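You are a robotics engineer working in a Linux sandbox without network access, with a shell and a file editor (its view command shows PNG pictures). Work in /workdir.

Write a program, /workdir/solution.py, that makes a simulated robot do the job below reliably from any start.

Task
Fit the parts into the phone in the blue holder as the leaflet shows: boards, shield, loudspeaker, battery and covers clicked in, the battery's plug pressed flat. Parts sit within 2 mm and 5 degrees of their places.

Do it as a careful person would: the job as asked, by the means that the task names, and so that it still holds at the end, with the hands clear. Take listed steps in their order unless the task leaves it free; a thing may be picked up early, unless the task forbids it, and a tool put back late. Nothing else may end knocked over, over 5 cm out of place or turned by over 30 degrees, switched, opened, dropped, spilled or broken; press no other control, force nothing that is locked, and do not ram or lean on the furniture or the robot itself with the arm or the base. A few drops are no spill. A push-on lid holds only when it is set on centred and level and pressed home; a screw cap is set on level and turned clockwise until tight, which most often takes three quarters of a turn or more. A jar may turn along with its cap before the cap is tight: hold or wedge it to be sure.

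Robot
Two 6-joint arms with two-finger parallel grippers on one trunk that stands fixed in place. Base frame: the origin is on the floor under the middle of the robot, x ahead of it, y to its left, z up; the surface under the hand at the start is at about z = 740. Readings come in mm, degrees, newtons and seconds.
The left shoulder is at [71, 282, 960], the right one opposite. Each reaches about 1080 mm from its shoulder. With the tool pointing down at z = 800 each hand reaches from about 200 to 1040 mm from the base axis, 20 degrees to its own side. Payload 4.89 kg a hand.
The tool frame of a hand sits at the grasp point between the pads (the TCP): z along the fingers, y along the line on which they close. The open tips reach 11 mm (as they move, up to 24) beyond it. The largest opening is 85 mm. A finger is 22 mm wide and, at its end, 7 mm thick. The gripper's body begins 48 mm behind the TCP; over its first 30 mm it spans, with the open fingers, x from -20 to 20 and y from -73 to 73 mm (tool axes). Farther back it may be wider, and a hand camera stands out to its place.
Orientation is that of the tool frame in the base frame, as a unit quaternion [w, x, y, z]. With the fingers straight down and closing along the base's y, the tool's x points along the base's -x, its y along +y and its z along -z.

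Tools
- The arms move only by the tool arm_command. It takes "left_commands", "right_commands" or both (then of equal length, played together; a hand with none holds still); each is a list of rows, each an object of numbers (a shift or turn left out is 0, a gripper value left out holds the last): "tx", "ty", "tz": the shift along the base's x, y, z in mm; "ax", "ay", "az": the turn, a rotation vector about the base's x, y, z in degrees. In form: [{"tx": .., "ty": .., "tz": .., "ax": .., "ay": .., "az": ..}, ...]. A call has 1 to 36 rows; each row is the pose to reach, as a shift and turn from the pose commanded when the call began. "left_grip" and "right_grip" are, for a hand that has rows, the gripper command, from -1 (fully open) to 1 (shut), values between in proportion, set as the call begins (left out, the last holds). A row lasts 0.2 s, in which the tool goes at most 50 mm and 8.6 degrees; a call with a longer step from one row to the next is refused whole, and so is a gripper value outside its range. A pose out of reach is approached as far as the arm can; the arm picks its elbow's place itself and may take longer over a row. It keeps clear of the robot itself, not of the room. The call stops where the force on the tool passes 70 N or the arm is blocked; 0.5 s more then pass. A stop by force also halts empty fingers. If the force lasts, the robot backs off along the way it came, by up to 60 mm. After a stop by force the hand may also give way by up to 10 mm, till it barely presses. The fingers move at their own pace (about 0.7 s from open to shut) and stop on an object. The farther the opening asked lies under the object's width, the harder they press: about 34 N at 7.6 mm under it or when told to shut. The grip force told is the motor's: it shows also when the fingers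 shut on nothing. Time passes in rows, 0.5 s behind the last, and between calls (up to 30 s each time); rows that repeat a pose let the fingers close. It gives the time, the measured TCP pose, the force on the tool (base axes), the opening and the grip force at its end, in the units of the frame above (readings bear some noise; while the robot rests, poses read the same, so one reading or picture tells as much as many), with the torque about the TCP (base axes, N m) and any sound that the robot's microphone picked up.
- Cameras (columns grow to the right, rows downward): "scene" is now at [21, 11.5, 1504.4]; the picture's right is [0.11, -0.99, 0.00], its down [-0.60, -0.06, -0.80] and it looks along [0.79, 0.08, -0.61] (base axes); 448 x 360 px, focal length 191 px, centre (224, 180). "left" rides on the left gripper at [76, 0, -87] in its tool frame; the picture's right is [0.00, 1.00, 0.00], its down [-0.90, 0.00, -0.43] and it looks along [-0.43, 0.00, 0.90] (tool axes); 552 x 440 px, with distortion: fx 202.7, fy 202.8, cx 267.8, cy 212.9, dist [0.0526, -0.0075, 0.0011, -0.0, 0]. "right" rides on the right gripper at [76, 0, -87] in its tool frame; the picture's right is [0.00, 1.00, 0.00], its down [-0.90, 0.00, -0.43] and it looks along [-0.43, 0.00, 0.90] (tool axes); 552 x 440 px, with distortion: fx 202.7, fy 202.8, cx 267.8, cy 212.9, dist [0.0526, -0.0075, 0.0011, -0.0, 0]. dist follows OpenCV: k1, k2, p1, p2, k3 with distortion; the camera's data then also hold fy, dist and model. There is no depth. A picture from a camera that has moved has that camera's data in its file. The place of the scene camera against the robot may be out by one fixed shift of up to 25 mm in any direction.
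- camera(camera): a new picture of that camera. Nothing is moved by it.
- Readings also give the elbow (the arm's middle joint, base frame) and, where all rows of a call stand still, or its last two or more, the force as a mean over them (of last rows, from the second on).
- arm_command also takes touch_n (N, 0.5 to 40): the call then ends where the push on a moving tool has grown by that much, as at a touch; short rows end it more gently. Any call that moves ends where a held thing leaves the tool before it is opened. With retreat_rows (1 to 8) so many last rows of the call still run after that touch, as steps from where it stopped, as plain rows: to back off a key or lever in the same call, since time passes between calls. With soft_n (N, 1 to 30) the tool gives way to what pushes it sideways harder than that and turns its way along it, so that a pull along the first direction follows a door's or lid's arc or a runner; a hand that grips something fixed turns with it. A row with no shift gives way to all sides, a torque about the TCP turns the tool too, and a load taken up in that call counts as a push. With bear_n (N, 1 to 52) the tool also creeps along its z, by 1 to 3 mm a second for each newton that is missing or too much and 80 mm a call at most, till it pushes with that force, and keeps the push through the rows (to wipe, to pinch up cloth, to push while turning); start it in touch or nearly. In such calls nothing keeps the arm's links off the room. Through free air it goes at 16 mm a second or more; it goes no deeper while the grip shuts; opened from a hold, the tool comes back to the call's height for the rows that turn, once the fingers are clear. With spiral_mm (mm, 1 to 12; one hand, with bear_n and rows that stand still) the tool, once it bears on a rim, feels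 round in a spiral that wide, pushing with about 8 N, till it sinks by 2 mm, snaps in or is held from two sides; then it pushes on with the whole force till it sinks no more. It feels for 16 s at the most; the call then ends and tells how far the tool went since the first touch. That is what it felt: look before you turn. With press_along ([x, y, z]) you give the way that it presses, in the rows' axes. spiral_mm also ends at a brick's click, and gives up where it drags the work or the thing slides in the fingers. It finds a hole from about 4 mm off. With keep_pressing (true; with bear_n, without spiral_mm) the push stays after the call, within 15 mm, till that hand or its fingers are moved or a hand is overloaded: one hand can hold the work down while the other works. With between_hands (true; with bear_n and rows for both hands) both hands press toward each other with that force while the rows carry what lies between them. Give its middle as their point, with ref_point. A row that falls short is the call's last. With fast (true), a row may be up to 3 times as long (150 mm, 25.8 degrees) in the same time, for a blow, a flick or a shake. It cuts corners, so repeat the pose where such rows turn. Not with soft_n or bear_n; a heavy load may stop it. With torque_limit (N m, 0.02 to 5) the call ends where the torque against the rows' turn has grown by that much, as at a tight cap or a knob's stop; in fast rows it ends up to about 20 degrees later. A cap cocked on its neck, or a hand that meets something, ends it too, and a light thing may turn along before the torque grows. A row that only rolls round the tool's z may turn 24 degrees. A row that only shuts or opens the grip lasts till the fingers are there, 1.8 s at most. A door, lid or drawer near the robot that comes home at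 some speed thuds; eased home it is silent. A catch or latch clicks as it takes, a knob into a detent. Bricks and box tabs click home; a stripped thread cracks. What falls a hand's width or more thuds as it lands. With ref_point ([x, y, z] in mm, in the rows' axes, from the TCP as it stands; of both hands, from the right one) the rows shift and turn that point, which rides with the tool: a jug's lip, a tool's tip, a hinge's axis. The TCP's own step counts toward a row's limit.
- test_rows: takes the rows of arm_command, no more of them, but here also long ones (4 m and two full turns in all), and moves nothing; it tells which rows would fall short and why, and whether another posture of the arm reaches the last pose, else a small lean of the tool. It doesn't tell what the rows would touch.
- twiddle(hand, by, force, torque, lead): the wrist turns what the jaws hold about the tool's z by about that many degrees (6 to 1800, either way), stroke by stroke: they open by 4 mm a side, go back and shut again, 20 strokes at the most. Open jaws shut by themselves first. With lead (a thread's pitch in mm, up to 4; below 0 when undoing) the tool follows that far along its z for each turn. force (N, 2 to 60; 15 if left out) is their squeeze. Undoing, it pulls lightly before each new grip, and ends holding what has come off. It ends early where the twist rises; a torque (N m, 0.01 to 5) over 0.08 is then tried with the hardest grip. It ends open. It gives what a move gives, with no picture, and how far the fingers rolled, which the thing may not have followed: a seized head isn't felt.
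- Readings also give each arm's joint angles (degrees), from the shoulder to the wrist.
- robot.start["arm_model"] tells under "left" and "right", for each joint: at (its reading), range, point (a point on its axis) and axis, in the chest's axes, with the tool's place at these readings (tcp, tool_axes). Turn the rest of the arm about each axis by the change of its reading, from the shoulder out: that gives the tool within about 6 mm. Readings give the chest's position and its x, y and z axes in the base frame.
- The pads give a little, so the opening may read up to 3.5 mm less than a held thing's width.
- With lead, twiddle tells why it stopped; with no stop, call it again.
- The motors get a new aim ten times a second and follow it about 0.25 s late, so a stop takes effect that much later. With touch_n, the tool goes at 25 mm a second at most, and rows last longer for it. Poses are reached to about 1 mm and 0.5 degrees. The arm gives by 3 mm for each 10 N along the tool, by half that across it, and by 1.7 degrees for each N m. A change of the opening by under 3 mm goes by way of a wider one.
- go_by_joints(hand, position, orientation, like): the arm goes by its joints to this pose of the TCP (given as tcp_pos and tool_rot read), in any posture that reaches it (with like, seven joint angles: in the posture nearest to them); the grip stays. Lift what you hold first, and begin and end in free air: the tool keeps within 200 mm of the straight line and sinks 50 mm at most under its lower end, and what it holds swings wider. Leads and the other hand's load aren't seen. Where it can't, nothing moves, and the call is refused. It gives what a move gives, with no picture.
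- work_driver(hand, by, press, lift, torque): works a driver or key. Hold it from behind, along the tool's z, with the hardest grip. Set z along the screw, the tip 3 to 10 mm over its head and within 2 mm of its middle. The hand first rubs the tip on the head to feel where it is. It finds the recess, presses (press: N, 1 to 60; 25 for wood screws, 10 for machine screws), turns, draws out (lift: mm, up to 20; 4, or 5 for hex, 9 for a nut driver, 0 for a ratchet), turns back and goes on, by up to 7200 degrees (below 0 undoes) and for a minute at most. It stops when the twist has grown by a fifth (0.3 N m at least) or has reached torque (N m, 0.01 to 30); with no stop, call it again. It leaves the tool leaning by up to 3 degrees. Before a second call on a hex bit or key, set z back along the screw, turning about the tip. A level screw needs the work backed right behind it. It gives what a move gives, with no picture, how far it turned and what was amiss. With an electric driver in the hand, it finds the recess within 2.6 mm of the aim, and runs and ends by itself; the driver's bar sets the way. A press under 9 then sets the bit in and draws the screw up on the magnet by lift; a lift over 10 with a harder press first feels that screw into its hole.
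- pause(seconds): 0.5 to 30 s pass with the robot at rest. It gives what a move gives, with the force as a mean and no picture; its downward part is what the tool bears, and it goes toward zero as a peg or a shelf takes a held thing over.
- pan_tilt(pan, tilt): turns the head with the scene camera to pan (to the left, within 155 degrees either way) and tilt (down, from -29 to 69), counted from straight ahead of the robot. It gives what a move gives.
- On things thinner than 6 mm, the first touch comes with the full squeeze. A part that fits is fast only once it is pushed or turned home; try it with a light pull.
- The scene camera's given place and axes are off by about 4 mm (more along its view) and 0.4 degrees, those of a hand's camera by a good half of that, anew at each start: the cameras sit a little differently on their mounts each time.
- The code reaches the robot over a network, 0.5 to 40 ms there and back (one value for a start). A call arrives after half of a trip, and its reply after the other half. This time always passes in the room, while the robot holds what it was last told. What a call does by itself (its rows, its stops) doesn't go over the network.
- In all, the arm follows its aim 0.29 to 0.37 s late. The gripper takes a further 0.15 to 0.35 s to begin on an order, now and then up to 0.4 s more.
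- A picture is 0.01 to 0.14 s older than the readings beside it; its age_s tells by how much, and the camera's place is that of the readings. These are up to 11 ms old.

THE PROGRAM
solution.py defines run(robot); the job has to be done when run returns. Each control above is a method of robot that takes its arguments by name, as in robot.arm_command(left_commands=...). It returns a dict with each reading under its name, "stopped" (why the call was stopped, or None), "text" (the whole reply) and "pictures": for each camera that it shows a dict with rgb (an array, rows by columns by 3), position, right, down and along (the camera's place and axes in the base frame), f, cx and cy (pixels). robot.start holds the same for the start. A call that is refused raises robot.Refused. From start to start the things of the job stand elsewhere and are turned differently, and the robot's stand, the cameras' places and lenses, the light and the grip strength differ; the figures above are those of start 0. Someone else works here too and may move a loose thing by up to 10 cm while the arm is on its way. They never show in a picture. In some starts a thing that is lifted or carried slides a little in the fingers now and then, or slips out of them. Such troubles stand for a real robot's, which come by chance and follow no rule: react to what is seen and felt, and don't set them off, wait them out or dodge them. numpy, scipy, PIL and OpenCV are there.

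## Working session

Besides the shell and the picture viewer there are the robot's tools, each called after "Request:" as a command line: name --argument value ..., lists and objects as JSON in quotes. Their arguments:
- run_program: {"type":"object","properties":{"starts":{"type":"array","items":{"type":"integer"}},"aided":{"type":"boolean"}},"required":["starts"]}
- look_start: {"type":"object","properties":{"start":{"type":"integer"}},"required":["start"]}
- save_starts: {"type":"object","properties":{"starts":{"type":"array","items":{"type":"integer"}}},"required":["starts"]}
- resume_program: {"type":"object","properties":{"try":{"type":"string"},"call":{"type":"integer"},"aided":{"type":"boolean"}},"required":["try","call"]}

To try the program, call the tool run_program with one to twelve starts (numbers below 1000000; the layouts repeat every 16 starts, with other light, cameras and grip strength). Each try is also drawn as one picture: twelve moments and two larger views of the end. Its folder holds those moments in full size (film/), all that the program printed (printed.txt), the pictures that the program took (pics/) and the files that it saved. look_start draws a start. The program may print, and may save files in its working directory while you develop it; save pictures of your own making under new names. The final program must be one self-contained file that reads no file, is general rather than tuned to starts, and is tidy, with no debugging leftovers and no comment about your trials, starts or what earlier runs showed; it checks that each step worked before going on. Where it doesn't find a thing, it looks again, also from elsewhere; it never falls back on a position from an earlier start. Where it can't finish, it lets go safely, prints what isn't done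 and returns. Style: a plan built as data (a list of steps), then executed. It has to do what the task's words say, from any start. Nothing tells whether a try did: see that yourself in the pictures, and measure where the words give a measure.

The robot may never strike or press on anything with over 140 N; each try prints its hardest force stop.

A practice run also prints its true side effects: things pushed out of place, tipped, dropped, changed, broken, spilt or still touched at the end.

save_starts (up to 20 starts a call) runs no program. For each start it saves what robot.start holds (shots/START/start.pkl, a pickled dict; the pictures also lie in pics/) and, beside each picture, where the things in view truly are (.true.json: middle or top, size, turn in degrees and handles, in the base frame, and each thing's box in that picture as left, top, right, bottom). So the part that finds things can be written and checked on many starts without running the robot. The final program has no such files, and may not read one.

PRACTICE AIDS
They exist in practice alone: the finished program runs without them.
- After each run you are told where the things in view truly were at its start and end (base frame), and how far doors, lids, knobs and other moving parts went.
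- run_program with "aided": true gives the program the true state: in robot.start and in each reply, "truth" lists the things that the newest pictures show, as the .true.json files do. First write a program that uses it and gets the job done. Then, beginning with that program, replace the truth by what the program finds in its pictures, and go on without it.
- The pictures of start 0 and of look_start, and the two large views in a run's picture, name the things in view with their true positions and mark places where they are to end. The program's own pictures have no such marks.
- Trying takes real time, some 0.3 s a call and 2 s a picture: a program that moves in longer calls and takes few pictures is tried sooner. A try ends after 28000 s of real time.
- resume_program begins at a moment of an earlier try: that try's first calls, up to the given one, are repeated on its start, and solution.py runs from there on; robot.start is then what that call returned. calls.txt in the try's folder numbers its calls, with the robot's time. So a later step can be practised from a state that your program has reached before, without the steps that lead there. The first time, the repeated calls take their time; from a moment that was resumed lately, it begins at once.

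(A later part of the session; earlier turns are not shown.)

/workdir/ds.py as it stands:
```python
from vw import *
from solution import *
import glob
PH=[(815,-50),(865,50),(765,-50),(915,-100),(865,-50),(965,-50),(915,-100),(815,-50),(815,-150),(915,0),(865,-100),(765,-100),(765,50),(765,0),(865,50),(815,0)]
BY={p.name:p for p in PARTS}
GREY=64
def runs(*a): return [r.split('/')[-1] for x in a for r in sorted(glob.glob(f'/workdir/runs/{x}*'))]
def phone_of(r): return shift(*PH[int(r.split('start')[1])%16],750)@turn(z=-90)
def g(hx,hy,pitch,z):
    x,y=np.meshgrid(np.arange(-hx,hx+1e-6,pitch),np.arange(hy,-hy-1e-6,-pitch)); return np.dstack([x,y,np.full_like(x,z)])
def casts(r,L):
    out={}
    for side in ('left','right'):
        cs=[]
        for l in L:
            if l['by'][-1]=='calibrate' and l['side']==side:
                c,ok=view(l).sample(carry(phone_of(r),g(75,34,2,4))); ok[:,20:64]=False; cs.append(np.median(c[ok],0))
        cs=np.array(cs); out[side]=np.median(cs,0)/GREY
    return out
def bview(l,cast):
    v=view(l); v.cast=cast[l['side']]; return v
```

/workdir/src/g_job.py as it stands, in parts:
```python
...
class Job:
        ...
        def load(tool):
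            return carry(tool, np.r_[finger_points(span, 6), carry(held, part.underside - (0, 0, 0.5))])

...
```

```bash
cd /workdir && cat x_flip.py && cat src/z_debug.py && cat pr.sh && sh pr.sh 021_start16 1195 1331 | cut -c1-220 | head -70
```

```text
FLIPPED = {}
_bring = Job.bring_home
def bring_home(j, part, pose, tried):
    if part in PARTS and not part.clicks and part not in FLIPPED:
        FLIPPED[part] = 1
        brink = j.holder @ shift(72, -53, 3.9)
        move = Planner(part, j.hands_for(pose[:3, 3]), j.relief(), brink, brink, []).best(pose)
        j.put(part, j.pick(part, pose, move), move); ev('DROP', part, 'brink'); j.last_seen = None
        raise Trouble('flipped')
    if part is BATTERY and FLIPPED.get(part, 0) < 4:
        FLIPPED[part] = FLIPPED.get(part, 0) + 1
        move = Planner(part, j.hands_for(pose[:3, 3]), j.relief(), j.posts[part], j.posts[part], []).grasp(pose)
        ev('GRASP', part, 'again lean 0 head 0 span 84'); j.put(part, j.pick(part, pose, move), move); return
    _bring(j, part, pose, tried)
Job.bring_home = bring_home
PLAN = [s for s in PLAN if s.action.__name__ not in ('fit_part', 'press_plug') or s.arguments and (not s.arguments[0].clicks or s.arguments[0] is BATTERY)]
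_fit_part = Job.fit_part
ATTEMPTS = 12
def fit_part(j, part):
    n = STATE['n0'] = STATE['spy'].n
    try: _fit_part(j, part); ev('DONE', part, f"calls {STATE['spy'].n - n} {tr(part)}", ok=True)
    except Exception as e:
        ev('DONE', part, f"FAILED {e} calls {STATE['spy'].n - n} {tr(part)}", ok=False)
        if not isinstance(e, Trouble): print(traceback.format_exc())
        j.let_go()
Job.fit_part = fit_part
_find = Job.find
def find(j, part, doubts):
    if STATE['spy'].n - STATE['n0'] > 280: raise Trouble('budget')
    return _find(j, part, doubts)
Job.find = find
PLAN = [Step(s.words, getattr(Job, s.action.__name__), s.arguments) for s in PLAN]


import pickle, time, traceback
np.set_printoptions(precision=2, suppress=True, linewidth=200)
cv2.setNumThreads(1)
LOG = []; TRUTH = {}; CALLS = []; EVENTS = []; STATE = {}
class Spy:
    def __init__(s, r):
        s.r = r; s.start = r.start; s.Refused = r.Refused; s.n = 0; s.note(r.start); STATE['spy'] = s
    def note(s, rep):
        for t in rep.get('truth') or []: TRUTH[t['name']] = t
    def __getattr__(s, name):
        def call(**k):
            rep = getattr(s.r, name)(**k); s.n += 1; s.note(rep)
            ex = [l.split('; the commanded')[0] for l in rep['text'].split('\n') if not l.startswith(('clock', 'left_', 'right_', 'chest', 'head', 'left joints', 'right joints', 'truth', 'taken')) and 'changed by as much' not in l and 'stops so far' not in l]
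            if ex: print('   #', s.n, ex)
            CALLS.append((s.n, name, k, {a: b for a, b in rep.items() if a not in ('pictures', 'truth', 'text')}))
            return rep
        return call
_look = Hand.look
def look(s):
    v = _look(s)
    LOG.append(dict(n=s.robot.n, side=s.side, png=cv2.imencode('.png', v.rgb.astype(np.uint8))[1], lens=v.lens, dist=v.distortion, tool=v.tool, opening=s.opening, mount=v.mount, blur=v.blur, cast=v.cast,
                    by=[f.name for f in traceback.extract_stack()[:-1] if f.name not in ('look_from', 'wrapped', '<listcomp>')][-3:], truth=dict(TRUTH), notes={}))
    v.notes = LOG[-1]['notes']
    return v
Hand.look = look
def tr(part):
    t = TRUTH.get(part.name)
    return '' if not t else f"T{t['centre']} {t['yaw']} tilt {t['tilt']} {t['foot_top_z']}".replace('.0', '')
def P(pose): return f"{pose[:3, 3].round(1)} {yaw_of(pose):.1f} tilt {tilt_of(pose):.0f}"
def ev(kind, part, text, **k):
    print(f"[{STATE['spy'].n}] {kind} {part.name[:14] if part else ''} {text}"); EVENTS.append(dict(n=STATE['spy'].n, kind=kind, part=part and part.name, truth=part and TRUTH.get(part.name), **k))
def after(cls, name, report):
    inner = getattr(cls, name)
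    def wrapped(*a, **k):
        r = inner(*a, **k); report(r, *a, **k); return r
    wrapped.__name__ = name; setattr(cls, name, wrapped)
def OFF(j, part, pose):
    s = inv(j.home(part)) @ pose
    return np.r_[s[:3, 3], yaw_of(s), tilt_of(s)]
after(Job, 'calibrate', lambda r, j, side: ev('CALIB', None, f"{side} {P(j.holder)} blur {j.hand.blur:.2f} cast {j.hand.cast}", phone=j.holder))
after(Job, 'find_parts', lambda r, j: ev('PARTS', None, f"{len(j.posts)} boards {[(P(p), round(b[0].length), round(b[0].width)) for p, b in j.boards]} wrong {[p.name for p, q in j.posts.items() if p.name in TRUTH and norm(q[:2, 3] - TRUTH[p.name]['centre'][:2]) > 4]}", boards=[(p, [tuple(x) for x in b]) for p, b in j.boards], loose={p.name: q for p, q in j.posts.items()}))
after(Job, 'inspect', lambda r, j, shapes, point, views: ev('SEE', r[1], f"{r[0]:.2f} {'ube'[shapes.index(r[1])]}{len(views)} " + (f"off {OFF(j, r[1], r[2]).round(1)}" if norm(OFF(j, r[1], r[2])[:2]) < 9 else P(r[2])) + f" {tr(r[1])}", score=r[0], pose=r[2], off=OFF(j, r[1], r[2]), point=point, views=len(views), stance=shapes.index(r[1]), shapes=len(shapes)))
after(Job, 'in_hand', lambda r, j, part, held: ev('HELD', part, f"{gap(held, r)[:3]} w {j.hand.opening} F {j.hand.reading('gripper_force')} {tr(part)}", pose=j.hand.pose @ r, d=gap(held, r)[:3]))
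after(Job, 'press', lambda r, j, part: ev('PRESS', part, f"{r} {j.hand.sounds}", ok=r))
after(Job, 'press_plug', lambda r, j: ev('PLUG', None, ''))
def said(r, p, pose):
    t = r.tool
    text = f"{r.hand.side} lean {np.degrees(np.arcsin(-t[2, 0])):.0f} head {wrap(yaw_of(t) + 180):.0f} cost {r.cost:.1f} grounded {r.grounded}"
    if isinstance(r, Push): ev('PUSH', p.part, text + f" way {gap(r.tool, r.end)[:3]}")
    else: ev('GRASP', p.part, text + f" span {r.grip.span} {'home' if norm(gap(p.home, r.goal)[:3]) < 1 else 'spare ' + P(r.goal)}")
after(Planner, 'best', said)
_fit = fit
def fit(views, blocks, pose, free=FLAT, scales=(2, 1)):
    r = _fit(views, blocks, pose, free, scales)
    if free == (2,):
        part = next(q for p in PARTS for q in stances(p) if q.blocks is blocks)
        ev('SUNK', part, f"{gap(pose, r[0])[2]:.2f} match {r[1]:.2f}", d=gap(pose, r[0])[2], match=r[1], pose=pose)
    return r
PLAN = [Step(s.words, getattr(Job, s.action.__name__), s.arguments) for s in PLAN]
_run = run
def run(robot):
    t = time.time()
    try: _run(Spy(robot))
    except Exception: print(traceback.format_exc())
    pickle.dump(LOG, open('log.pkl', 'wb')); pickle.dump(CALLS, open('calls.pkl', 'wb')); pickle.dump(EVENTS, open('events.pkl', 'wb'))
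    print('real', round(time.time() - t), 'cpu', round(time.process_time()))
    print('\n' * 4000)
# usage: pr.sh RUN a b
awk -v a=$2 -v b=$3 '/^\[/{n=substr($1,2)+0} NF&&n>=a&&n<=b' runs/$1/printed.txt | cut -c1-${4:-165} | sed 's/  */ /g; s/grounded/g/; s/. Looking again.//'
[1195] DONE vibration moto FAILED budget calls 285 T[746, -124, 745] 92 tilt 90 [738, 752]
[1202] SEE yellow-edged p 0.55 u2 [ 777. -279.7 752. ] -100.7 tilt 0 T[777, -280, 754] -101 tilt 0 [752, 756]
[1202] GRASP yellow-edged p again lean 0 head 0 span 84
 # 1206 ['heard: thud']
The yellow-edged phone battery: the fingers meet something on the way down
[1213] SEE yellow-edged p 0.54 u2 [ 776.8 -280.5 752. ] -101.0 tilt 0 T[777, -281, 754] -101 tilt 0 [752, 756]
[1219] SEE yellow-edged p 0.47 u4 [ 776.8 -280.5 752. ] -101.0 tilt 0 T[777, -281, 754] -101 tilt 0 [752, 756]
[1219] GRASP yellow-edged p again lean 0 head 0 span 84
The yellow-edged phone battery: the fingers meet something on the way down
[1230] SEE yellow-edged p 0.54 u2 [ 776.8 -280.6 752. ] -100.5 tilt 0 T[777, -281, 754] -101 tilt 0 [752, 756]
[1236] SEE yellow-edged p 0.46 u4 [ 776.8 -280.7 752. ] -100.5 tilt 0 T[777, -281, 754] -101 tilt 0 [752, 756]
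[1236] GRASP yellow-edged p again lean 0 head 0 span 84
The yellow-edged phone battery: the fingers meet something on the way down
[1247] SEE yellow-edged p 0.54 u2 [ 776.8 -280.7 752. ] -100.6 tilt 0 T[777, -281, 754] -101 tilt 0 [752, 756]
[1253] SEE yellow-edged p 0.47 u4 [ 776.9 -280.8 752. ] -100.6 tilt 0 T[777, -281, 754] -101 tilt 0 [752, 756]
[1253] GRASP yellow-edged p again lean 0 head 0 span 84
The yellow-edged phone battery: the fingers meet something on the way down
[1264] SEE yellow-edged p 0.55 u2 [ 776.8 -280.7 752. ] -100.7 tilt 0 T[777, -281, 754] -101 tilt 0 [752, 756]
[1270] SEE yellow-edged p 0.48 u4 [ 776.9 -280.8 752. ] -100.6 tilt 0 T[777, -281, 754] -101 tilt 0 [752, 756]
[1270] GRASP yellow-edged p right lean 0 head -11 cost 0.0 g False span 84 home
The yellow-edged phone battery: the fingers meet something on the way down
[1281] SEE yellow-edged p 0.53 u2 [ 776.9 -280.7 752. ] -100.7 tilt 0 T[777, -281, 754] -101 tilt 0 [752, 756]
[1287] SEE yellow-edged p 0.47 u4 [ 777. -280.7 752. ] -100.6 tilt 0 T[777, -281, 754] -101 tilt 0 [752, 756]
[1287] GRASP yellow-edged p right lean 8 head -11 cost 0.4 g False span 84 home
The yellow-edged phone battery: the fingers meet something on the way down
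[1298] SEE yellow-edged p 0.54 u2 [ 776.9 -280.6 752. ] -100.5 tilt 0 T[777, -281, 754] -101 tilt 0 [752, 756]
[1304] SEE yellow-edged p 0.47 u4 [ 777. -280.7 752. ] -100.6 tilt 0 T[777, -281, 754] -101 tilt 0 [752, 756]
[1304] GRASP yellow-edged p right lean 0 head -11 cost 0.8 g False span 84 home
[1312] HELD yellow-edged p [0.34 0. 0. ] w 84.2 F 20.4 T[777, -282, 765] -100 tilt 0 [763, 768]
[1314] SUNK yellow-edged p 0.07 match 1.22
[1325] SEE yellow-edged p 0.58 u2 off [-0.6 0.1 1.4 0.2 0. ] T[815, -59, 757] -90 tilt 0 [754, 759]
 # 1329 ['heard: snap']
[1331] PRESS yellow-edged p True thudsnap
[1331] DONE yellow-edged p calls 135 T[815, -59, 755] -90 tilt 0 [753, 758]
All parts are fitted and the plug is flat.
real 3422 cpu 503
```

```bash
cd /workdir && cat calls.py vw.py rj.py ed.py; diff old/src3/g_job.py src/g_job.py | head -150
```

```text
import pickle,sys,numpy as np
C=pickle.load(open(f'/workdir/runs/{sys.argv[1]}/calls.pkl','rb')); a,b=map(int,sys.argv[2].split('-'))
for n,name,k,r in C:
    if a<=n<=b:
        if name!='arm_command': print(n,name); continue
        s='left' if 'left_commands' in k else 'right'; rows=k[s+'_commands']
        print(n,len(rows),[round(v,1) for v in rows[-1].values()],{a:(round(85*(1-b)/2,1) if 'grip' in a else b) for a,b in k.items() if 'commands' not in a},r['clock'],r[s+'_tcp_pos'],r[s+'_wrist_force'],r[s+'_grip_width'],r[s+'_gripper_force'],(r['stopped'] or '')[:70],r.get('heard',''))
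import pickle,sys,cv2,numpy as np
import solution as S
def load(run): return pickle.load(open(f'/workdir/runs/{run}/log.pkl','rb'))
def view(l):
    rgb=cv2.imdecode(l['png'],1); fx,fy,cx,cy=l['lens']
    return S.View(dict(rgb=rgb,f=fx,fy=fy,cx=cx,cy=cy,dist=l['dist']),l['tool'],l['opening'],l['mount'],l['blur'],l.get('cast',1.0))
def crop(v,at=None,half=(50,40),k=4,shapes=(),text=''):
    p=v.pixels(S.carry(S.inv(v.camera),at if at is not None else S.carry(v.tool,(0,0,28))))
    x0,y0=int(p[0])-half[0],int(p[1])-half[1]
    M=np.array([[k,0,-k*x0+(k-1)/2],[0,k,-k*y0+(k-1)/2]],float)
    im=cv2.warpAffine(v.rgb.astype(np.uint8),M,(2*half[0]*k,2*half[1]*k),flags=cv2.INTER_CUBIC)[...,::-1].copy()
    for blocks,pose,col in shapes:
        for b in blocks:
            q=v.pixels(S.carry(S.inv(v.camera)@pose,np.insert(S.outline(b),2,max(b.face,b.base),1)))
            cv2.polylines(im,[((q@M[:,:2].T+M[:,2])*16).astype(np.int32)],True,col,1,cv2.LINE_AA,4)
    cv2.putText(im,text,(3,14),0,.5,(0,255,255),1)
    return im
def sheet(ims,cols,name):
    while len(ims)%cols: ims.append(np.zeros_like(ims[0]))
    cv2.imwrite(name,np.vstack([np.hstack(ims[i:i+cols]) for i in range(0,len(ims),cols)]))
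if __name__=='__main__':
    L=load(sys.argv[1]); ns=[]
    for a in sys.argv[2].split(','):
        a=a.split('-'); ns+=[l for l in L if int(a[0])<=l['n']<=int(a[-1])]
    k=int(sys.argv[3]) if len(sys.argv)>3 else 4
    if k==1: sheet([cv2.putText(view(l).rgb.astype(np.uint8)[...,::-1].copy(),str(l['n']),(3,14),0,.5,(0,255,255),1) for l in ns],min(3,len(ns)),'/workdir/pics/v.png')
    else: sheet([crop(view(l),half=(200//k,160//k),k=k,text=f"{l['n']} {l['by'][-1]}") for l in ns],min(4,len(ns)),'/workdir/pics/v.png')
from ds import *
import time,io,contextlib
from multiprocessing import Pool
def events(r): return pickle.load(open(f'/workdir/runs/{r}/events.pkl','rb'))
def job_at(r,E,n,part):
    s=int(r.split('start')[1])
    class R: start=pickle.load(open(f'/workdir/shots/{s%32}/start.pkl','rb')); n=0
    S.STATE['spy']=R
    j=Job(R); j.holder=[e['phone'] for e in E if e['kind']=='CALIB'][-1]; pe=[e for e in E if e['kind']=='PARTS'][0]
    j.boards=[(p,tuple(Block(*x) for x in b)) for p,b in pe.get('boards',pe.get('stands')) if b[0][2]>100]
    j.posts={BY[k]:v for k,v in pe['loose'].items()}
    j.fitted=[BY[e['part']] for e in E if e['kind']=='PRESS' and e['ok'] and e['n']<n]
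    begun={e['part'] for e in E if e['n']<=n and e['part']}|{part.name}
    j.waiting={p:v for p,v in j.posts.items() if p.name not in begun}
    return j
def sees(r):
    L=[l for l in load(r) if l['by'][-1]=='inspect']; E=events(r)
    for e in E:
        if e['kind']=='SEE': yield e,[l for l in L if l['n']<=e['n']][-e['views']:],E
def sub(s,a,b,n=1):
    assert s.count(a)>=1,a
    assert n is None or s.count(a)==n,(a,s.count(a))
    return s.replace(a,b)
def between(s,a,b,new):
    i=s.index(a); j=s.index(b,i); return s[:i]+new+s[j:]
class F:
    def __init__(s,n): import glob; s.n=glob.glob(f'/workdir/src/{n}_*.py')[0] if len(n)==1 else n
    def __enter__(s): s.s=open(s.n).read(); return s
    def sub(s,a,b,n=1): s.s=sub(s.s,a,b,n)
    def between(s,a,b,new): s.s=between(s.s,a,b,new)
    def __exit__(s,t,*a):
        if t is None: open(s.n,'w').write(s.s)
6a7
> WORK_AREA = (180, 380)          # half its depth and half its width
9a11,13
> ROLL = shift(0, WIDEST / 2, tip_length(WIDEST)) @ turn(x=4) @ shift(0, -WIDEST / 2, -tip_length(WIDEST))
> 
> Sighting = namedtuple("Sighting", "likeness stance pose")
21,23c25,29
<         self.overview = {}      # each hand's newest views of the bench
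<         self.stands = []        # the parts boards and their posts
<         self.loose = {}         # where each part that is still to be fitted was last seen
---
>         self.overview = {}      # each hand's first views of the bench
>         self.boards = []
>         self.posts = {}         # where each part lay at first
>         self.waiting = {}       # the parts that are still there
>         self.last_seen = None   # where the part being fitted is thought to be
62,63c68,70
<     def relief(self, without):
<         things = self.stands + [(self.holder, HOLDER + SHELL + POCKETS)]
---
>     def relief(self):
>         things = self.boards + [(self.holder, HOLDER + SHELL + POCKETS)]
>         things += [(pose, part.blocks if part in self.waiting else (post(part),)) for part, pose in self.posts.items()]
65,67c72,73
<         things += [(pose, part.blocks) for part, pose in self.loose.items() if part is not without]
<         if BATTERY in self.loose:
<             things.append((self.loose[BATTERY], (RAISED_PLUG,)))
---
>         if BATTERY in self.waiting:
>             things.append((self.waiting[BATTERY], (RAISED_PLUG,)))
101c107
<         self.survey(hand)
---
>         self.overview[hand] = self.survey(hand)
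106c112,116
<         self.overview[hand] = [hand.look_from(hand.towards(site, WIDEST)) for site in sites]
---
>         return [hand.look_from(hand.towards(site, WIDEST)) for site in sites]
> 
>     def plane(self, level):
>         """The middle of the work area, at some height in the phone's axes."""
>         return shift(*self.holder[:3, 3]) @ shift(-60, 0, level)
110,113c120,121
<         others = [self.home(other) for other in self.fitted if other is not part]
<         others += [pose for other, pose in self.loose.items() if other is not part]
<         planes = [shift(*self.holder[:3, 3]) @ shift(-60, 0, level) for level in levels]
<         return [pose for score, pose in spot(views, part, planes, (180, 380), 4, 1.2)
---
>         others = [self.home(other) for other in self.fitted] + list(self.waiting.values())
>         return [pose for score, pose in spot(views, part, [self.plane(level) for level in levels], WORK_AREA, 4, 1.2)
118c126
<         boards = patches(views, shift(*self.holder[:3, 3]) @ shift(-60, 0, BOARD), (220, 400),
---
>         boards = patches(views, self.plane(BOARD), np.add(WORK_AREA, 30),
120c128
<         self.stands = [(pose, (Block(0, 0, length, width, 0, 0, 0),)) for pose, length, width in boards
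---
>         self.boards = [(pose, (Block(0, 0, length, width, 0, 0, 0),)) for pose, length, width in boards
124,125c132
<                 self.loose[part] = pose
<                 self.stands.append((pose, (Block(0, 0, 0.7 * part.body.length, 0.7 * part.body.width, 0, 0, 0),)))
---
>                 self.posts[part] = self.waiting[part] = pose
127,129c134,136
<     def inspect(self, part, point, views):
<         """Looks closely for a part near a point, each time from two more sides: its likeness and its pose."""
<         opening, aside = min(WIDEST, part.body.length + 40), point[1] - self.holder[1, 3]
---
>     def inspect(self, shapes, point, views):
>         """Looks closely for any of a part's stances near a point, each time from two more sides."""
>         opening, aside = min(WIDEST, shapes[0].body.length + 40), point[1] - self.holder[1, 3]
136a144,145
>         return max((self.measure(shape, point, views) for shape in shapes),
>                    key=lambda seen: seen.likeness + 0.2 * (seen.stance in PARTS))
138c147,148
<         relief = self.relief(part)
---
>     def measure(self, part, point, views):
>         relief = self.relief()
143c153
<             score, pose = spot(views, part, [self.resting(part, pose, relief)], 4, 1, 0.8)[0]
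---
>             pose = spot(views, part, [self.resting(part, pose, relief)], 4, 1, 0.8)[0][1]
144a155
>             score = spot(views, part, [pose], 0, 1, 0.8)[0][0]
146c157
<         return score, pose @ turn(z=wrap(yaw, part.period or 1) - yaw)
---
>         return Sighting(score, part, pose @ turn(z=wrap(yaw, part.period or 1) - yaw))
156c167
<         return up(pose, rise) if abs(rise) < 5 else pose
---
>         return up(pose, rise) if rise > -5 else pose
158,161c169,186
<     def guesses(self, part):
<         """Points at which to look for a part, each with its credit: where it was last, then all over."""
<         if part in self.loose:
<             yield self.loose.pop(part)[:3, 3], 0.15
---
>     def strays(self, part, hand, views):
>         """The points at which the bench has changed most, other than by the work done."""
>         points = grid(WORK_AREA, 1)
>         change = changes(self.overview[hand], views, self.plane(0), points)
>         points = carry(self.plane(0), points)
>         for other, pose in [*self.posts.items(), *((other, self.home(other)) for other in self.fitted)]:
>             if other not in self.waiting:
>                 change[outside(other.body, carry(inv(pose), points)) < 5] = 0
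>         change = cv2.GaussianBlur(change, (0, 0), part.body.width / 4)
>         for _ in range(2):
>             point = points[np.unravel_index(change.argmax(), change.shape)]
>             change[norm(points - point, axis=2) < 1.5 * part.body.width] = 0
>             yield point
> 
>     def guesses(self, part, troubled):
>         """Where to look for a part, where it was last and then all over: point, credit and stances."""
>         if self.last_seen is not None:
>             yield self.last_seen[:3, 3], 0.15, stances(part) if troubled else (part,)
164,167c189,192
<             self.survey(hand, ahead, aside)
<             for pose in self.candidates(part, self.overview[hand], (BENCH, BOARD, 0, DECK)):
<                 if any(hand.over(shift(*pose[:3, 3]), WIDEST) is not None for hand in self.hands):
<                     yield pose[:3, 3], 0
---
>             views = self.survey(hand, ahead, aside)
>             if not ahead:
>                 yield from ((point, 0.05, stances(part)) for point in self.strays(part, hand, views))
>             yield from ((pose[:3, 3], 0, (part,)) for pose in self.candidates(part, views, (BENCH, BOARD, 0, DECK)))
170,172c195,199
<         """Tells where a part lies. Doubts are poses at which the fingers did not find it."""
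<         best = (LIKELY, None)
<         for point, credit in self.guesses(part):
---
>         """Tells how and where a part lies. Doubts are poses at which the fingers did not find it."""
>         best = Sighting(LIKELY, None, None)
>         for point, credit, shapes in self.guesses(part, bool(doubts)):
>             if all(hand.over(shift(*point), WIDEST) is None for hand in self.hands):
>                 continue
174,180c201,207
<             for _ in range(2):
<                 score, pose = self.inspect(part, point, views)
<                 score += credit - 0.05 * sum(norm(gap(pose, doubt)[:2]) < 3 for doubt in doubts)
<                 best = max(best, (score, pose), key=lambda found: found[0])
<                 if score > SURE:
<                     return pose
<                 if score < 0:
---
>             for again in (False, True):
>                 score, stance, pose = self.inspect(shapes, point, views)
>                 misses = sum(norm(gap(pose, doubt)[:2]) < 3 for doubt in doubts)
>                 seen = Sighting(score + credit - 0.05 * misses, stance, pose)
```

```bash
cd /workdir && python3 calls.py 021_start16 1202-1226; python3 calls.py 021_start16 1304-1313; sed -n '/def pick/,/return self.in_hand/p' old/src3/g_job.py; cat d26.py; ls runs | tail -40
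```

```text
1202 camera
1203 1 [0.0, 0.0, 6.1, -0.0, -0.0, -0.0] {} 2161.2 [779.0, -280.3, 798.1] [0.1, -0.6, 0.3] 85.0 0.1  
1204 6 [-0.6, 3.9, -16.6, -4.0, 0.4, -10.7] {'right_grip': 85.0} 2163.0 [778.0, -277.0, 781.3] [-0.7, -1.1, 0.1] 85.0 0.1  
1205 4 [-0.1, 0.1, -8.1, 0.0, 0.0, -0.0] {} 2164.4 [778.0, -276.8, 773.5] [-1.1, -0.4, -0.6] 85.0 0.0  
1206 9 [0.0, 0.0, -6.0, -0.0, -0.0, -0.0] {'touch_n': 2.0} 2166.9 [778.2, -277.3, 768.9] [0.2, -0.2, 0.9] 85.0 0.0 stopped in row 9 (right hand): the force on the tool changed by as muc thud
1207 3 [0.0, 0.0, 10.0, -0.0, -0.0, -0.0] {} 2168.1 [778.2, -277.3, 778.5] [-0.8, -0.1, 0.6] 85.0 0.0  
1208 2 [0.0, 0.0, 18.7, -0.0, -0.0, -0.0] {} 2169.1 [778.0, -277.0, 797.3] [1.1, 0.5, -0.5] 85.0 0.1  
1209 6 [2.4, 66.7, -1.6, 4.0, -0.4, 10.7] {'right_grip': 85.0} 2170.9 [780.8, -210.2, 796.4] [-0.1, 0.5, 0.8] 85.0 0.2  
1210 camera
1211 1 [0.0, 0.0, 1.1, -0.0, 0.0, 0.0] {} 2171.7 [780.6, -210.2, 797.4] [0.6, -0.8, 0.3] 85.0 0.1  
1212 6 [-0.1, -69.9, -6.1, 0.0, -0.0, -0.0] {'right_grip': 85.0} 2173.5 [780.6, -280.5, 790.9] [-1.0, -0.6, 0.2] 85.0 0.0  
1213 camera
1214 1 [0.0, 0.0, 6.1, -0.0, 0.0, 0.0] {} 2175.6 [780.6, -280.5, 797.4] [0.5, 0.9, 0.0] 85.0 0.0  
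1215 6 [38.9, 0.1, -1.1, 0.0, -0.0, -0.0] {'right_grip': 85.0} 2177.4 [818.7, -280.0, 795.9] [-0.8, -0.3, 0.1] 85.0 0.1  
1216 camera
1217 1 [0.0, 0.0, 1.1, -0.0, 0.0, 0.0] {} 2178.2 [818.9, -280.1, 796.8] [-1.1, 0.0, -0.2] 85.0 0.1  
1218 15 [0.0, 0.0, -1.1, 0.0, -0.0, -80.0] {'right_grip': 85.0} 2181.8 [819.9, -279.8, 796.0] [0.0, 0.6, 0.4] 85.0 0.1  
1219 camera
1220 1 [0.0, 0.0, 1.1, -0.0, -0.0, -0.0] {} 2184.3 [819.8, -279.8, 797.1] [-0.2, 0.0, 0.3] 85.0 0.0  
1221 13 [-41.7, 2.5, -16.6, -3.0, 3.0, 69.0] {'right_grip': 85.0} 2187.5 [777.4, -277.4, 779.9] [0.4, -0.6, -0.4] 85.0 0.1  
1222 3 [0.0, 0.0, -7.9, 0.0, 0.0, 0.0] {} 2188.7 [777.4, -277.5, 772.3] [0.3, 0.1, -0.1] 85.0 0.0  
1223 9 [0.0, 0.0, -6.0, -0.0, 0.0, 0.0] {'touch_n': 2.0} 2190.9 [778.0, -277.2, 769.1] [-0.7, -0.6, 1.3] 85.0 0.0 stopped in row 9 (right hand): the force on the tool changed by as muc 
1224 3 [0.0, 0.0, 10.0, -0.0, 0.0, 0.0] {} 2192.1 [778.0, -277.3, 778.8] [-0.5, -0.5, -0.6] 85.0 0.0  
1225 2 [0.0, 0.0, 18.5, -0.0, 0.0, 0.0] {} 2193.1 [777.8, -277.1, 796.4] [-0.3, 0.0, 0.3] 85.0 0.2  
1226 6 [2.4, 66.7, -1.6, 4.0, -0.4, 11.0] {'right_grip': 85.0} 2194.9 [780.2, -210.6, 796.3] [1.3, 0.5, -0.4] 85.0 0.0  
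1304 camera
1305 1 [0.0, 0.0, 1.2, -0.0, -0.0, 0.0] {} 2319.0 [819.0, -280.8, 796.6] [0.8, 0.4, 0.8] 85.0 0.1  
1306 13 [-50.5, 5.1, -16.6, -3.0, 3.0, 69.4] {'right_grip': 85.0} 2322.2 [768.1, -275.4, 780.2] [-0.3, 0.0, 0.0] 85.0 0.1  
1307 3 [0.1, -0.0, -8.0, 0.0, -0.0, -0.0] {} 2323.4 [768.4, -275.5, 772.4] [-0.9, -0.2, -0.5] 85.0 0.1  
1308 9 [0.0, 0.0, -6.0, -0.0, -0.0, -0.0] {'touch_n': 2.0} 2325.8 [768.3, -275.2, 766.2] [-0.1, -0.2, -0.1] 85.0 0.1  
1309 9 [-0.9, -4.8, -2.9, 3.9, -0.7, -0.0] {} 2328.2 [768.2, -280.7, 764.4] [0.4, -0.1, 0.2] 85.0 0.0  
1310 4 [0.0, 0.0, 0.0, 0.0, 0.0, -0.0] {'right_grip': 76.0} 2329.9 [767.2, -280.9, 764.5] [0.0, 0.6, 1.9] 84.2 21.7  
1311 4 [0.0, 0.0, 12.0, 0.0, 0.0, -0.0] {} 2331.3 [767.5, -280.4, 775.3] [0.1, -0.4, -0.4] 84.2 20.4  
1312 camera
1313 20 [38.2, 221.2, 0.9, -0.0, 0.0, 10.7] {} 2336.0 [805.0, -59.3, 775.8] [-0.6, -0.4, -0.2] 84.2 21.6  
    def pick(self, part, pose, grasp):
        """Takes a part up. Returns its pose in the tool's axes."""
        hand, span, target = self.use(grasp.hand), grasp.grip.span, grasp.tool
        opening = min(WIDEST, span + ROOM)
        snug = opening - span < 3
        for _ in range(5):
            hand.hover(target, opening, (1, 0.3 if snug else 0.7, 1))
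            touched = hand.touch(up(target, -3 * grasp.grounded))
            if not touched or gap(target, hand.pose)[2] < 1.3:
                break
            if not snug:
                raise Trouble("the fingers meet something on the way down")
            seen = fit([hand.look_from(up(target, 8), opening)], part.blocks, pose, FLAT, (1,))[0]
            pose, target = seen, seen @ inv(pose) @ target
        else:
            raise Trouble("the fingers do not get down beside it")
        if touched:
            hand.move(up(hand.aim, -1))
        elif not snug and not grasp.grounded:
            hand.settle(target, (1.2, 1.2, 0.4), hop=(0.7, 0.7, 2))
        if not snug:
            hand.set_opening(span + 2, rest=2)
        hand.set_opening(span - np.interp(span, (10, 20, 50, 84), (2.5, 4, 5, 8)))
        if not hand.holding or abs(hand.opening - span) > 1:
            hand.set_opening(opening)
            raise Trouble("the fingers did not close on it")
        held = frame((inv(hand.pose) @ pose)[:3, 3] * (1, 0, 1), inv(grasp.grip.tool)[:3, :3])
        hand.move(up(hand.aim, max(10, self.holder[2, 3] + 14 - pose[2, 3])), step=6, rest=2)
        return self.in_hand(part, held)
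from ds import *
# battery picks from the post: sideways miss at the bottom of the descent, relative to the seen pose
for r in runs(*sys.argv[1:]):
    C={c[0]:c for c in pickle.load(open(f'runs/{r}/calls.pkl','rb'))}; E=pickle.load(open(f'runs/{r}/events.pkl','rb'))
    for i,e in enumerate(E):
        if e['kind']=='GRASP' and e['part'].startswith('yel') and abs(E[i-1]['pose'][2,3]-752)<.1:
            pose=E[i-1]['pose']; o=[]
            for k in range(e['n']+1,E[i+1]['n']):
                if 'touch_n' in C[k][2]:
                    for q in (k-1,k):
                        d=C[q][3]; w,x,y,z=d['right_tool_rot']; T=frame(d['right_tcp_pos'],Rotation.from_quat((x,y,z,w)).as_matrix())
                        s=inv(pose)@T@shift(11,0,10.9); o.append(f"{s[0,3]:.1f}")
                    o.append(f"z{s[2,3]:.1f} F{d['right_wrist_force'][2]} {'T' if d['stopped'] else ''} |")
            print(r,e['n'],E[i+1]['kind'],'yawerr %.1f'%(yaw_of(pose)-e['truth']['yaw']),(pose[:2,3]-e['truth']['centre'][:2]).round(1),*o)
015_start31
016_start0
016_start10
016_start11
016_start21
016_start6
016_start7
016_start8
016_start9
017_start32
017_start33
017_start34
017_start35
017_start37
017_start40
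018_start33
018_start34
018_start35
018_start37
018_start40
018_start41
018_start42
018_start44
019_start16
019_start17
019_start19
019_start20
019_start23
019_start27
020_start16
020_start17
020_start19
020_start20
020_start23
020_start27
021_start16
021_start19
021_start21
021_start26
021_start29
```

```bash
cd /workdir && python3 vw.py 021_start16 1199-1219,1312,1314 1; grep -a "yellow" runs/018_start33/printed.txt | cut -c1-200
```

```text
[424] SEE yellow-edged p 0.48 v2 [ 724.5 -130.6  751.3] -94.0 tilt 1 T[724, -131, 754] -95 tilt 0 [752, 756]
[424] GRASP yellow-edged p right lean 3 head -4 cost 1.8 grounded False span 84 home
[435] HELD yellow-edged p [0. 0. 0.] w 83.9 F 38.4 T[726, -131, 767] -94 tilt 0 [765, 769]
[437] SUNK yellow-edged p 1.79 match 1.56
[447] SEE yellow-edged p 0.63 v2 off [-0.3  0.2  1.4  0.3  0. ] T[865, 41, 757] -90 tilt 0 [754, 759]
[454] PRESS yellow-edged p True snap
```

View /workdir/pics/v.png

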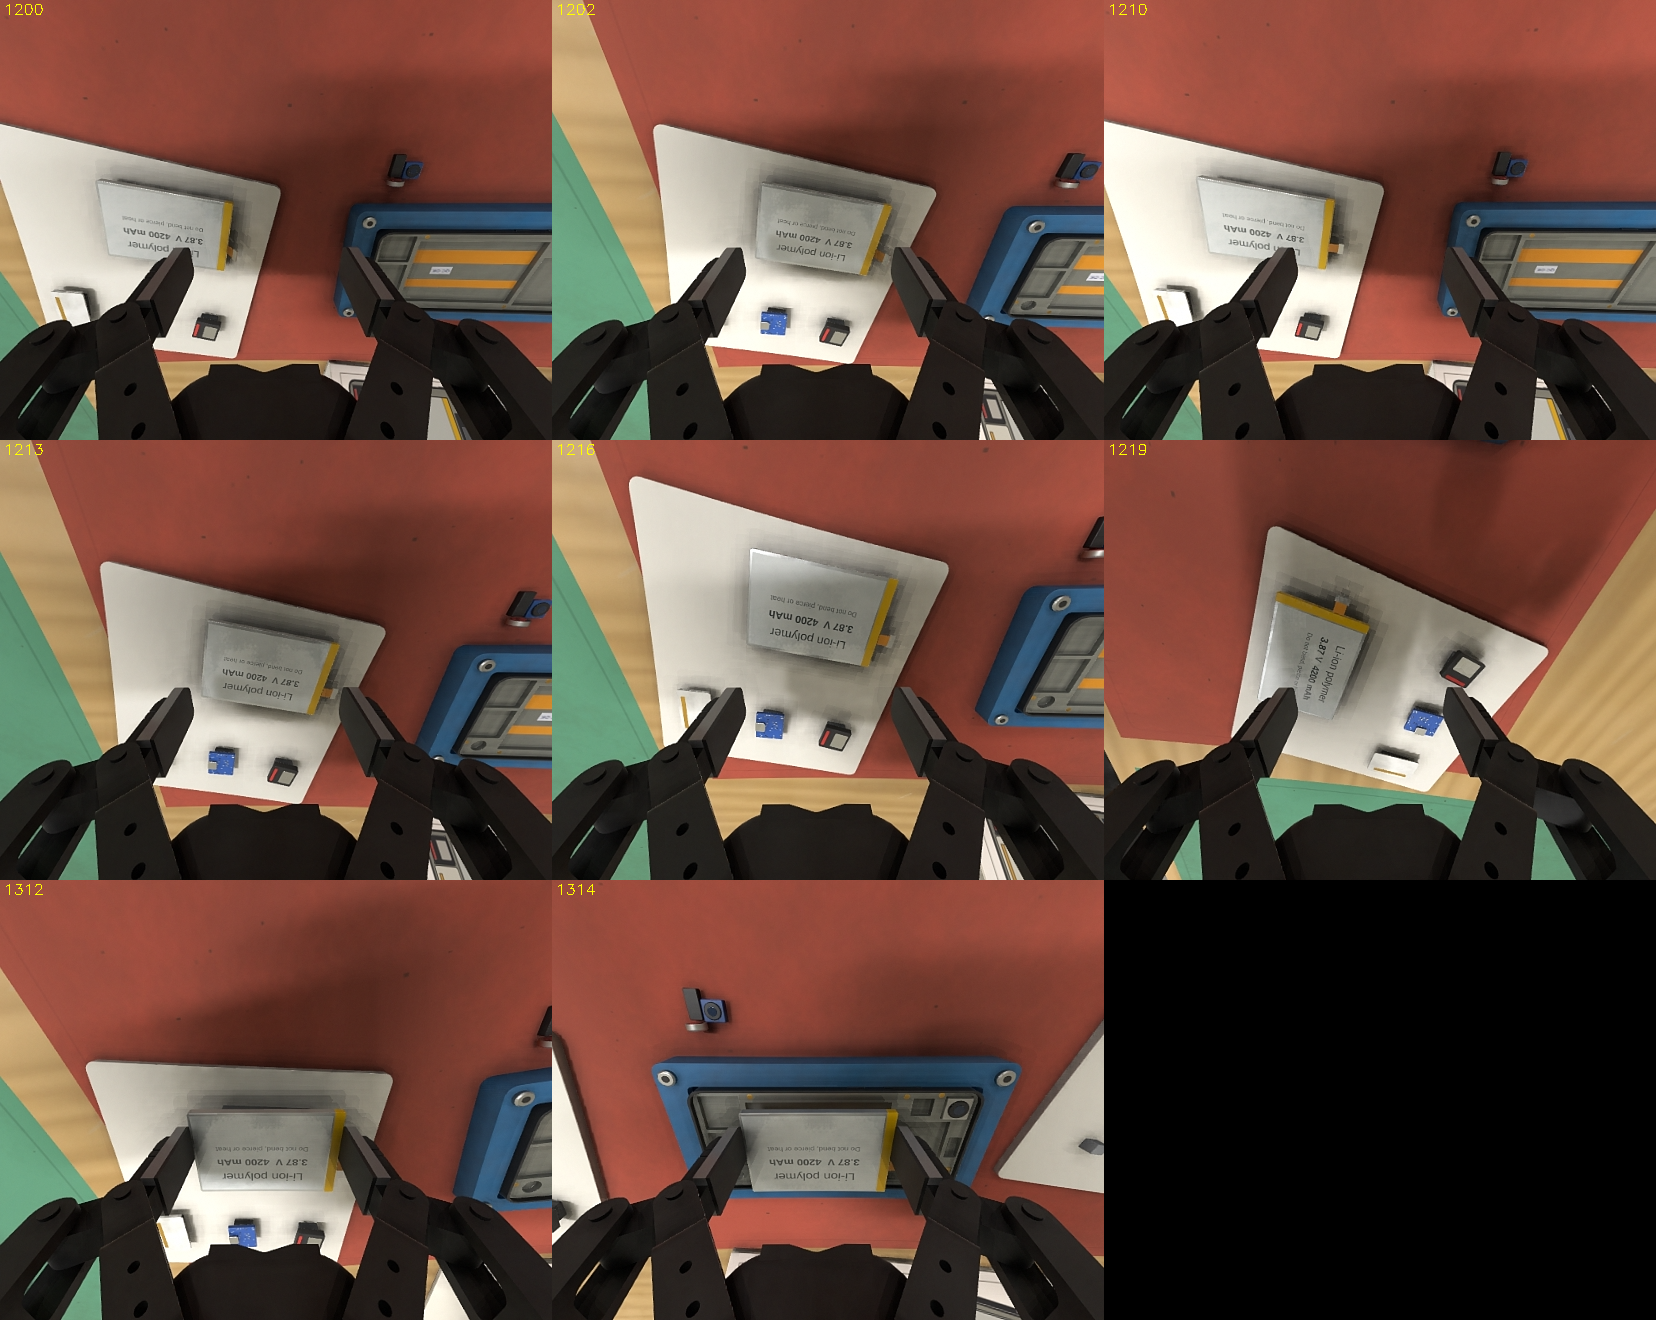

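```bash
cd /workdir && ls runs/021_start29; grep -a -n -i -E "heater|thud|force" runs/021_start29/printed.txt | cut -c1-200 | head -20; python3 - <<'E'
import pickle,numpy as np
L=pickle.load(open('runs/021_start29/log.pkl','rb'))
last={}
for l in L:
    for k,t in l['truth'].items():
        if k in last and last[k]!=t['centre'] and 'heat' in k: print(l['n'],k,last[k],t['centre'],t['tilt'])
        last[k]=t['centre']
for k,t in L[-1]['truth'].items(): print(k,t['centre'],t.get('size'),t['foot_top_z'])
E
```

```text
calls.pkl
calls.txt
events.pkl
film
film.png
log.pkl
pics
printed.txt
solution.py
227:   # 1143 ['heard: thud']
260:[1282] PRESS yellow-edged p True thudsnap
192 new heater [755.0, 405.0, 782.0] [751.0, 431.0, 761.0] 112
194 new heater [751.0, 431.0, 761.0] [754.0, 432.0, 760.0] 116
194 burnt heater [815.0, 405.0, 782.0] [821.0, 406.0, 783.0] 12
196 burnt heater [821.0, 406.0, 783.0] [816.0, 405.0, 782.0] 0
311 new heater [754.0, 432.0, 760.0] [754.0, 433.0, 760.0] 115
313 burnt heater [816.0, 405.0, 782.0] [820.0, 406.0, 783.0] 9
315 burnt heater [820.0, 406.0, 783.0] [815.0, 405.0, 782.0] 0
447 burnt heater [815.0, 405.0, 782.0] [819.0, 405.0, 783.0] 7
449 burnt heater [819.0, 405.0, 783.0] [816.0, 405.0, 782.0] 0
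main camera [739.0, 70.0, 756.0] [14.0, 14.0, 5.0] [753.0, 759.0]
wide camera [739.0, 51.0, 756.0] [11.0, 11.0, 5.0] [753.0, 758.0]
front camera [704.0, -62.0, 742.0] [8.0, 8.0, 4.0] [740.0, 744.0]
earpiece [702.0, -78.0, 742.0] [7.0, 15.0, 4.0] [740.0, 744.0]
vibration motor [710.0, -69.0, 745.0] [10.0, 10.0, 4.0] [738.0, 752.0]
main board [678.0, 245.0, 754.0] [32.0, 47.0, 3.0] [752.0, 755.0]
copper shield can [658.0, 187.0, 752.0] [20.0, 25.0, 2.0] [751.0, 753.0]
charging board [751.0, -238.0, 754.0] [22.0, 26.0, 4.0] [752.0, 756.0]
loudspeaker box [749.0, -183.0, 754.0] [22.0, 22.0, 5.0] [752.0, 757.0]
yellow-edged phone battery [651.0, -227.0, 766.0] [84.0, 58.0, 4.0] [764.0, 769.0]
main board cover [754.0, 247.0, 752.0] [44.0, 51.0, 3.0] [750.0, 753.0]
white antenna cover [754.0, -296.0, 752.0] [24.0, 43.0, 3.0] [750.0, 753.0]Traceback (most recent call last):
  File "<stdin>", line 8, in <module>
KeyError: 'foot_top_z'
```

```bash
cd /workdir && grep -a -n -B8 -A6 -m1 "out of reach" runs/021_start21/printed.txt | cut -c1-420
```

```text
158-The wide camera: the fingers did not close on it. Looking again.
159-[829] SEE wide camera 0.13 u2 [ 917.7 -140.4  756.5] -98.1 tilt 0 T[909, -93, 745] 74 tilt 90 [740, 751]
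160-[833] SEE wide camera 0.13 u4 [ 918.1 -140.4  756.5] -73.8 tilt 0 T[909, -93, 745] 74 tilt 90 [740, 751]
161-[847] SEE wide camera 0.14 b2 [ 903.8 -117.3  753.7] -95.8 tilt 16 T[909, -93, 745] 74 tilt 90 [740, 751]
162-[851] SEE wide camera 0.14 e4 [ 905.2 -115.1  755.1] -0.4 tilt 28 T[909, -93, 745] 74 tilt 90 [740, 751]
163-[855] SEE wide camera 0.34 e2 [908.8 -93.  740. ] -10.8 tilt 0 T[909, -93, 745] 74 tilt 90 [740, 751]
164-[859] SEE wide camera 0.32 e4 [908.9 -93.  740. ] -11.5 tilt 0 T[909, -93, 745] 74 tilt 90 [740, 751]
165-[859] PUSH wide camera right lean 0 head -101 cost 3.7 grounded False way [ 2.39 11.76  0.  ]
166:   # 860 ['right hand out of reach, approached as far as the arm can: row 15 (row 15: joint 6 at its end (1 is at the shoulder); short by 3.0 mm and 10.0 degrees)']
167-The wide camera: a pose was out of reach. Looking again.
168-   # 862 ['right hand out of reach, approached as far as the arm can: row 1 (row 1: joint 6 at its end (1 is at the shoulder); short by 3.0 mm and 8.0 degrees)']
169-[862] DONE wide camera FAILED a pose was out of reach calls 146 T[909, -93, 745] 74 tilt 90 [740, 751]
170-   # 864 ['right hand out of reach, approached as far as the arm can: row 4 (row 4: joint 6 at its end (1 is at the shoulder); short by 19.0 mm and 7.0 degrees)']
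171-[864] DONE main camera FAILED a pose was out of reach calls 1 T[798, 200, 755] -84 tilt 0 [752, 757]
172-   # 865 ['right hand out of reach, approached as far as the arm can: row 3 (row 3: joint 6 at its end (1 is at the shoulder); short by 20.0 mm and 8.0 degrees)']
```

```bash
cd /workdir && python3 calls.py 021_start29 186-196; sh pr.sh 021_start29 150 200; python3 - <<'E'
import pickle,numpy as np,json
np.set_printoptions(precision=1,suppress=True,linewidth=200)
lay=pickle.load(open('lay.pkl','rb'))
print(type(lay))
for s in range(16):
    T=lay[s]
    if s==0:
        for k,t in T.items(): print(k,t)
E
```

```text
186 camera
187 15 [0.0, -0.1, -0.0, -0.0, 0.0, -80.0] {'left_grip': 48.5} 369.0 [748.6, -66.6, 805.9] [0.3, -0.5, 0.0] 48.5 0.0  
188 camera
189 15 [13.0, 375.9, 0.0, -0.0, 0.0, 80.0] {'left_grip': 48.5} 377.5 [760.4, 309.1, 807.3] [-0.3, -0.1, -0.7] 48.5 0.0  
190 camera
191 7 [0.2, 70.0, -5.2, 0.0, -0.0, -0.0] {'left_grip': 48.5} 379.6 [762.6, 379.0, 800.3] [0.5, 0.1, 0.1] 48.5 0.1  
192 camera
193 6 [38.9, -0.0, 5.1, 0.0, -0.0, -0.0] {'left_grip': 48.5} 385.5 [801.2, 378.6, 805.2] [-0.4, 0.1, 0.3] 48.5 0.0  
194 camera
195 14 [-0.1, 0.0, 0.1, -0.0, -0.0, 80.0] {'left_grip': 48.5} 389.0 [800.8, 378.8, 806.2] [-0.7, -0.1, 0.2] 48.5 0.1  
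196 camera
[152] SEE front camera 0.43 e4 [708.7 -70.6 740. ] -40.5 tilt 0 T[708, -71, 744] -137 tilt 90 [740, 748]
The front camera: it lies where the fingers cannot get at it
[157] SEE front camera 0.45 e2 [709.6 -68.5 740.1] -31.0 tilt 20 T[708, -71, 744] -137 tilt 90 [740, 748]
[161] SEE front camera 0.45 e4 [709.5 -68.9 739.6] -37.4 tilt 16 T[708, -71, 744] -137 tilt 90 [740, 748]
The front camera: it lies where the fingers cannot get at it
[166] SEE front camera 0.45 e2 [709. -68.4 740.8] -29.0 tilt 19 T[708, -71, 744] -137 tilt 90 [740, 748]
[170] SEE front camera 0.46 e4 [708.7 -70.5 740. ] -41.5 tilt 0 T[708, -71, 744] -137 tilt 90 [740, 748]
[184] SEE front camera 0.52 e2 [708.7 -70.2 740. ] -39.6 tilt 0 T[708, -71, 744] -137 tilt 90 [740, 748]
[188] SEE front camera 0.49 e4 [708.8 -70.4 740. ] -44.2 tilt 0 T[708, -71, 744] -137 tilt 90 [740, 748]
[192] SEE front camera -0.02 e2 [739.8 397. 749. ] -169.9 tilt 19 T[708, -71, 744] -137 tilt 90 [740, 748]
[196] SEE front camera -0.13 e4 [746.5 394.4 743.7] -175.3 tilt 34 T[708, -71, 744] -137 tilt 90 [740, 748]
[200] SEE front camera -0.36 u2 [727.7 172. 752.5] -104.3 tilt 15 T[708, -71, 744] -137 tilt 90 [740, 748]
<class 'dict'>
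main camera {'name': 'main camera', 'centre': [699.0, 189.0, 755.0], 'size': [14.0, 14.0, 5.0], 'yaw': -93.0, 'tilt': 0, 'foot_top_z': [752.0, 757.0]}
wide camera {'name': 'wide camera', 'centre': [768.0, 240.0, 755.0], 'size': [11.0, 11.0, 5.0], 'yaw': -107.0, 'tilt': 0, 'foot_top_z': [752.0, 757.0]}
front camera {'name': 'front camera', 'centre': [690.0, 131.0, 754.0], 'size': [8.0, 8.0, 4.0], 'yaw': -95.0, 'tilt': 0, 'foot_top_z': [752.0, 756.0]}
earpiece {'name': 'earpiece', 'centre': [709.0, 250.0, 754.0], 'size': [7.0, 15.0, 4.0], 'yaw': -104.0, 'tilt': 0, 'foot_top_z': [752.0, 756.0]}
vibration motor {'name': 'vibration motor', 'centre': [821.0, 118.0, 754.0], 'size': [10.0, 10.0, 4.0], 'yaw': -99.0, 'tilt': 0, 'foot_top_z': [752.0, 756.0]}
main board {'name': 'main board', 'centre': [759.0, 183.0, 754.0], 'size': [32.0, 47.0, 3.0], 'yaw': -96.0, 'tilt': 0, 'foot_top_z': [752.0, 755.0], 'box': [205, 199, 213, 206]}
copper shield can {'name': 'copper shield can', 'centre': [749.0, 122.0, 752.0], 'size': [20.0, 25.0, 2.0], 'yaw': -103.0, 'tilt': 0, 'foot_top_z': [751.0, 753.0]}
charging board {'name': 'charging board', 'centre': [870.0, -320.0, 754.0], 'size': [22.0, 26.0, 4.0], 'yaw': -98.0, 'tilt': 0, 'foot_top_z': [752.0, 756.0]}
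loudspeaker box {'name': 'loudspeaker box', 'centre': [883.0, -267.0, 754.0], 'size': [22.0, 22.0, 5.0], 'yaw': -109.0, 'tilt': 0, 'foot_top_z': [752.0, 757.0]}
yellow-edged phone battery {'name': 'yellow-edged phone battery', 'centre': [777.0, -280.0, 754.0], 'size': [84.0, 58.0, 4.0], 'yaw': -101.0, 'tilt': 0, 'foot_top_z': [752.0, 756.0], 'box': [286, 201, 303, 212]}
main board cover {'name': 'main board cover', 'centre': [834.0, 197.0, 752.0], 'size': [44.0, 51.0, 3.0], 'yaw': -102.0, 'tilt': 0, 'foot_top_z': [750.0, 753.0], 'box': [204, 190, 214, 197]}
steel heater tube {'name': 'steel heater tube', 'centre': [745.0, 355.0, 789.0], 'size': [27.0, 27.0, 86.0], 'yaw': -90.0, 'tilt': 0, 'foot_top_z': [746.0, 832.0], 'box': [174, 191, 180, 204]}
knurled ring nut {'name': 'knurled ring nut', 'centre': [670.0, 365.0, 747.0], 'size': [36.0, 36.0, 15.0], 'yaw': -90.0, 'tilt': 0, 'foot_top_z': [740.0, 755.0], 'box': [168, 209, 175, 216]}
new heater {'name': 'new heater', 'centre': [805.0, 355.0, 782.0], 'size': [18.0, 18.0, 66.0], 'yaw': -90.0, 'tilt': 0, 'foot_top_z': [748.0, 815.0]}
heater stand {'name': 'heater stand', 'centre': [805.0, 355.0, 753.0], 'size': [50.0, 170.0, 26.0], 'yaw': -90.0, 'tilt': 0, 'foot_top_z': [740.0, 766.0], 'box': [172, 186, 189, 207]}
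burnt heater {'name': 'burnt heater', 'centre': [865.0, 355.0, 782.0], 'size': [18.0, 18.0, 66.0], 'yaw': -90.0, 'tilt': 0, 'foot_top_z': [748.0, 815.0]}
white antenna cover {'name': 'white antenna cover', 'centre': [857.0, -377.0, 752.0], 'size': [24.0, 43.0, 3.0], 'yaw': -99.0, 'tilt': 0, 'foot_top_z': [750.0, 753.0]}
small parts board {'name': 'small parts board', 'centre': [770.0, 177.0, 746.0], 'size': [180.0, 200.0, 12.0], 'yaw': -99.0, 'tilt': 0, 'foot_top_z': [740.0, 752.0], 'box': [197, 205, 239, 237]}
```

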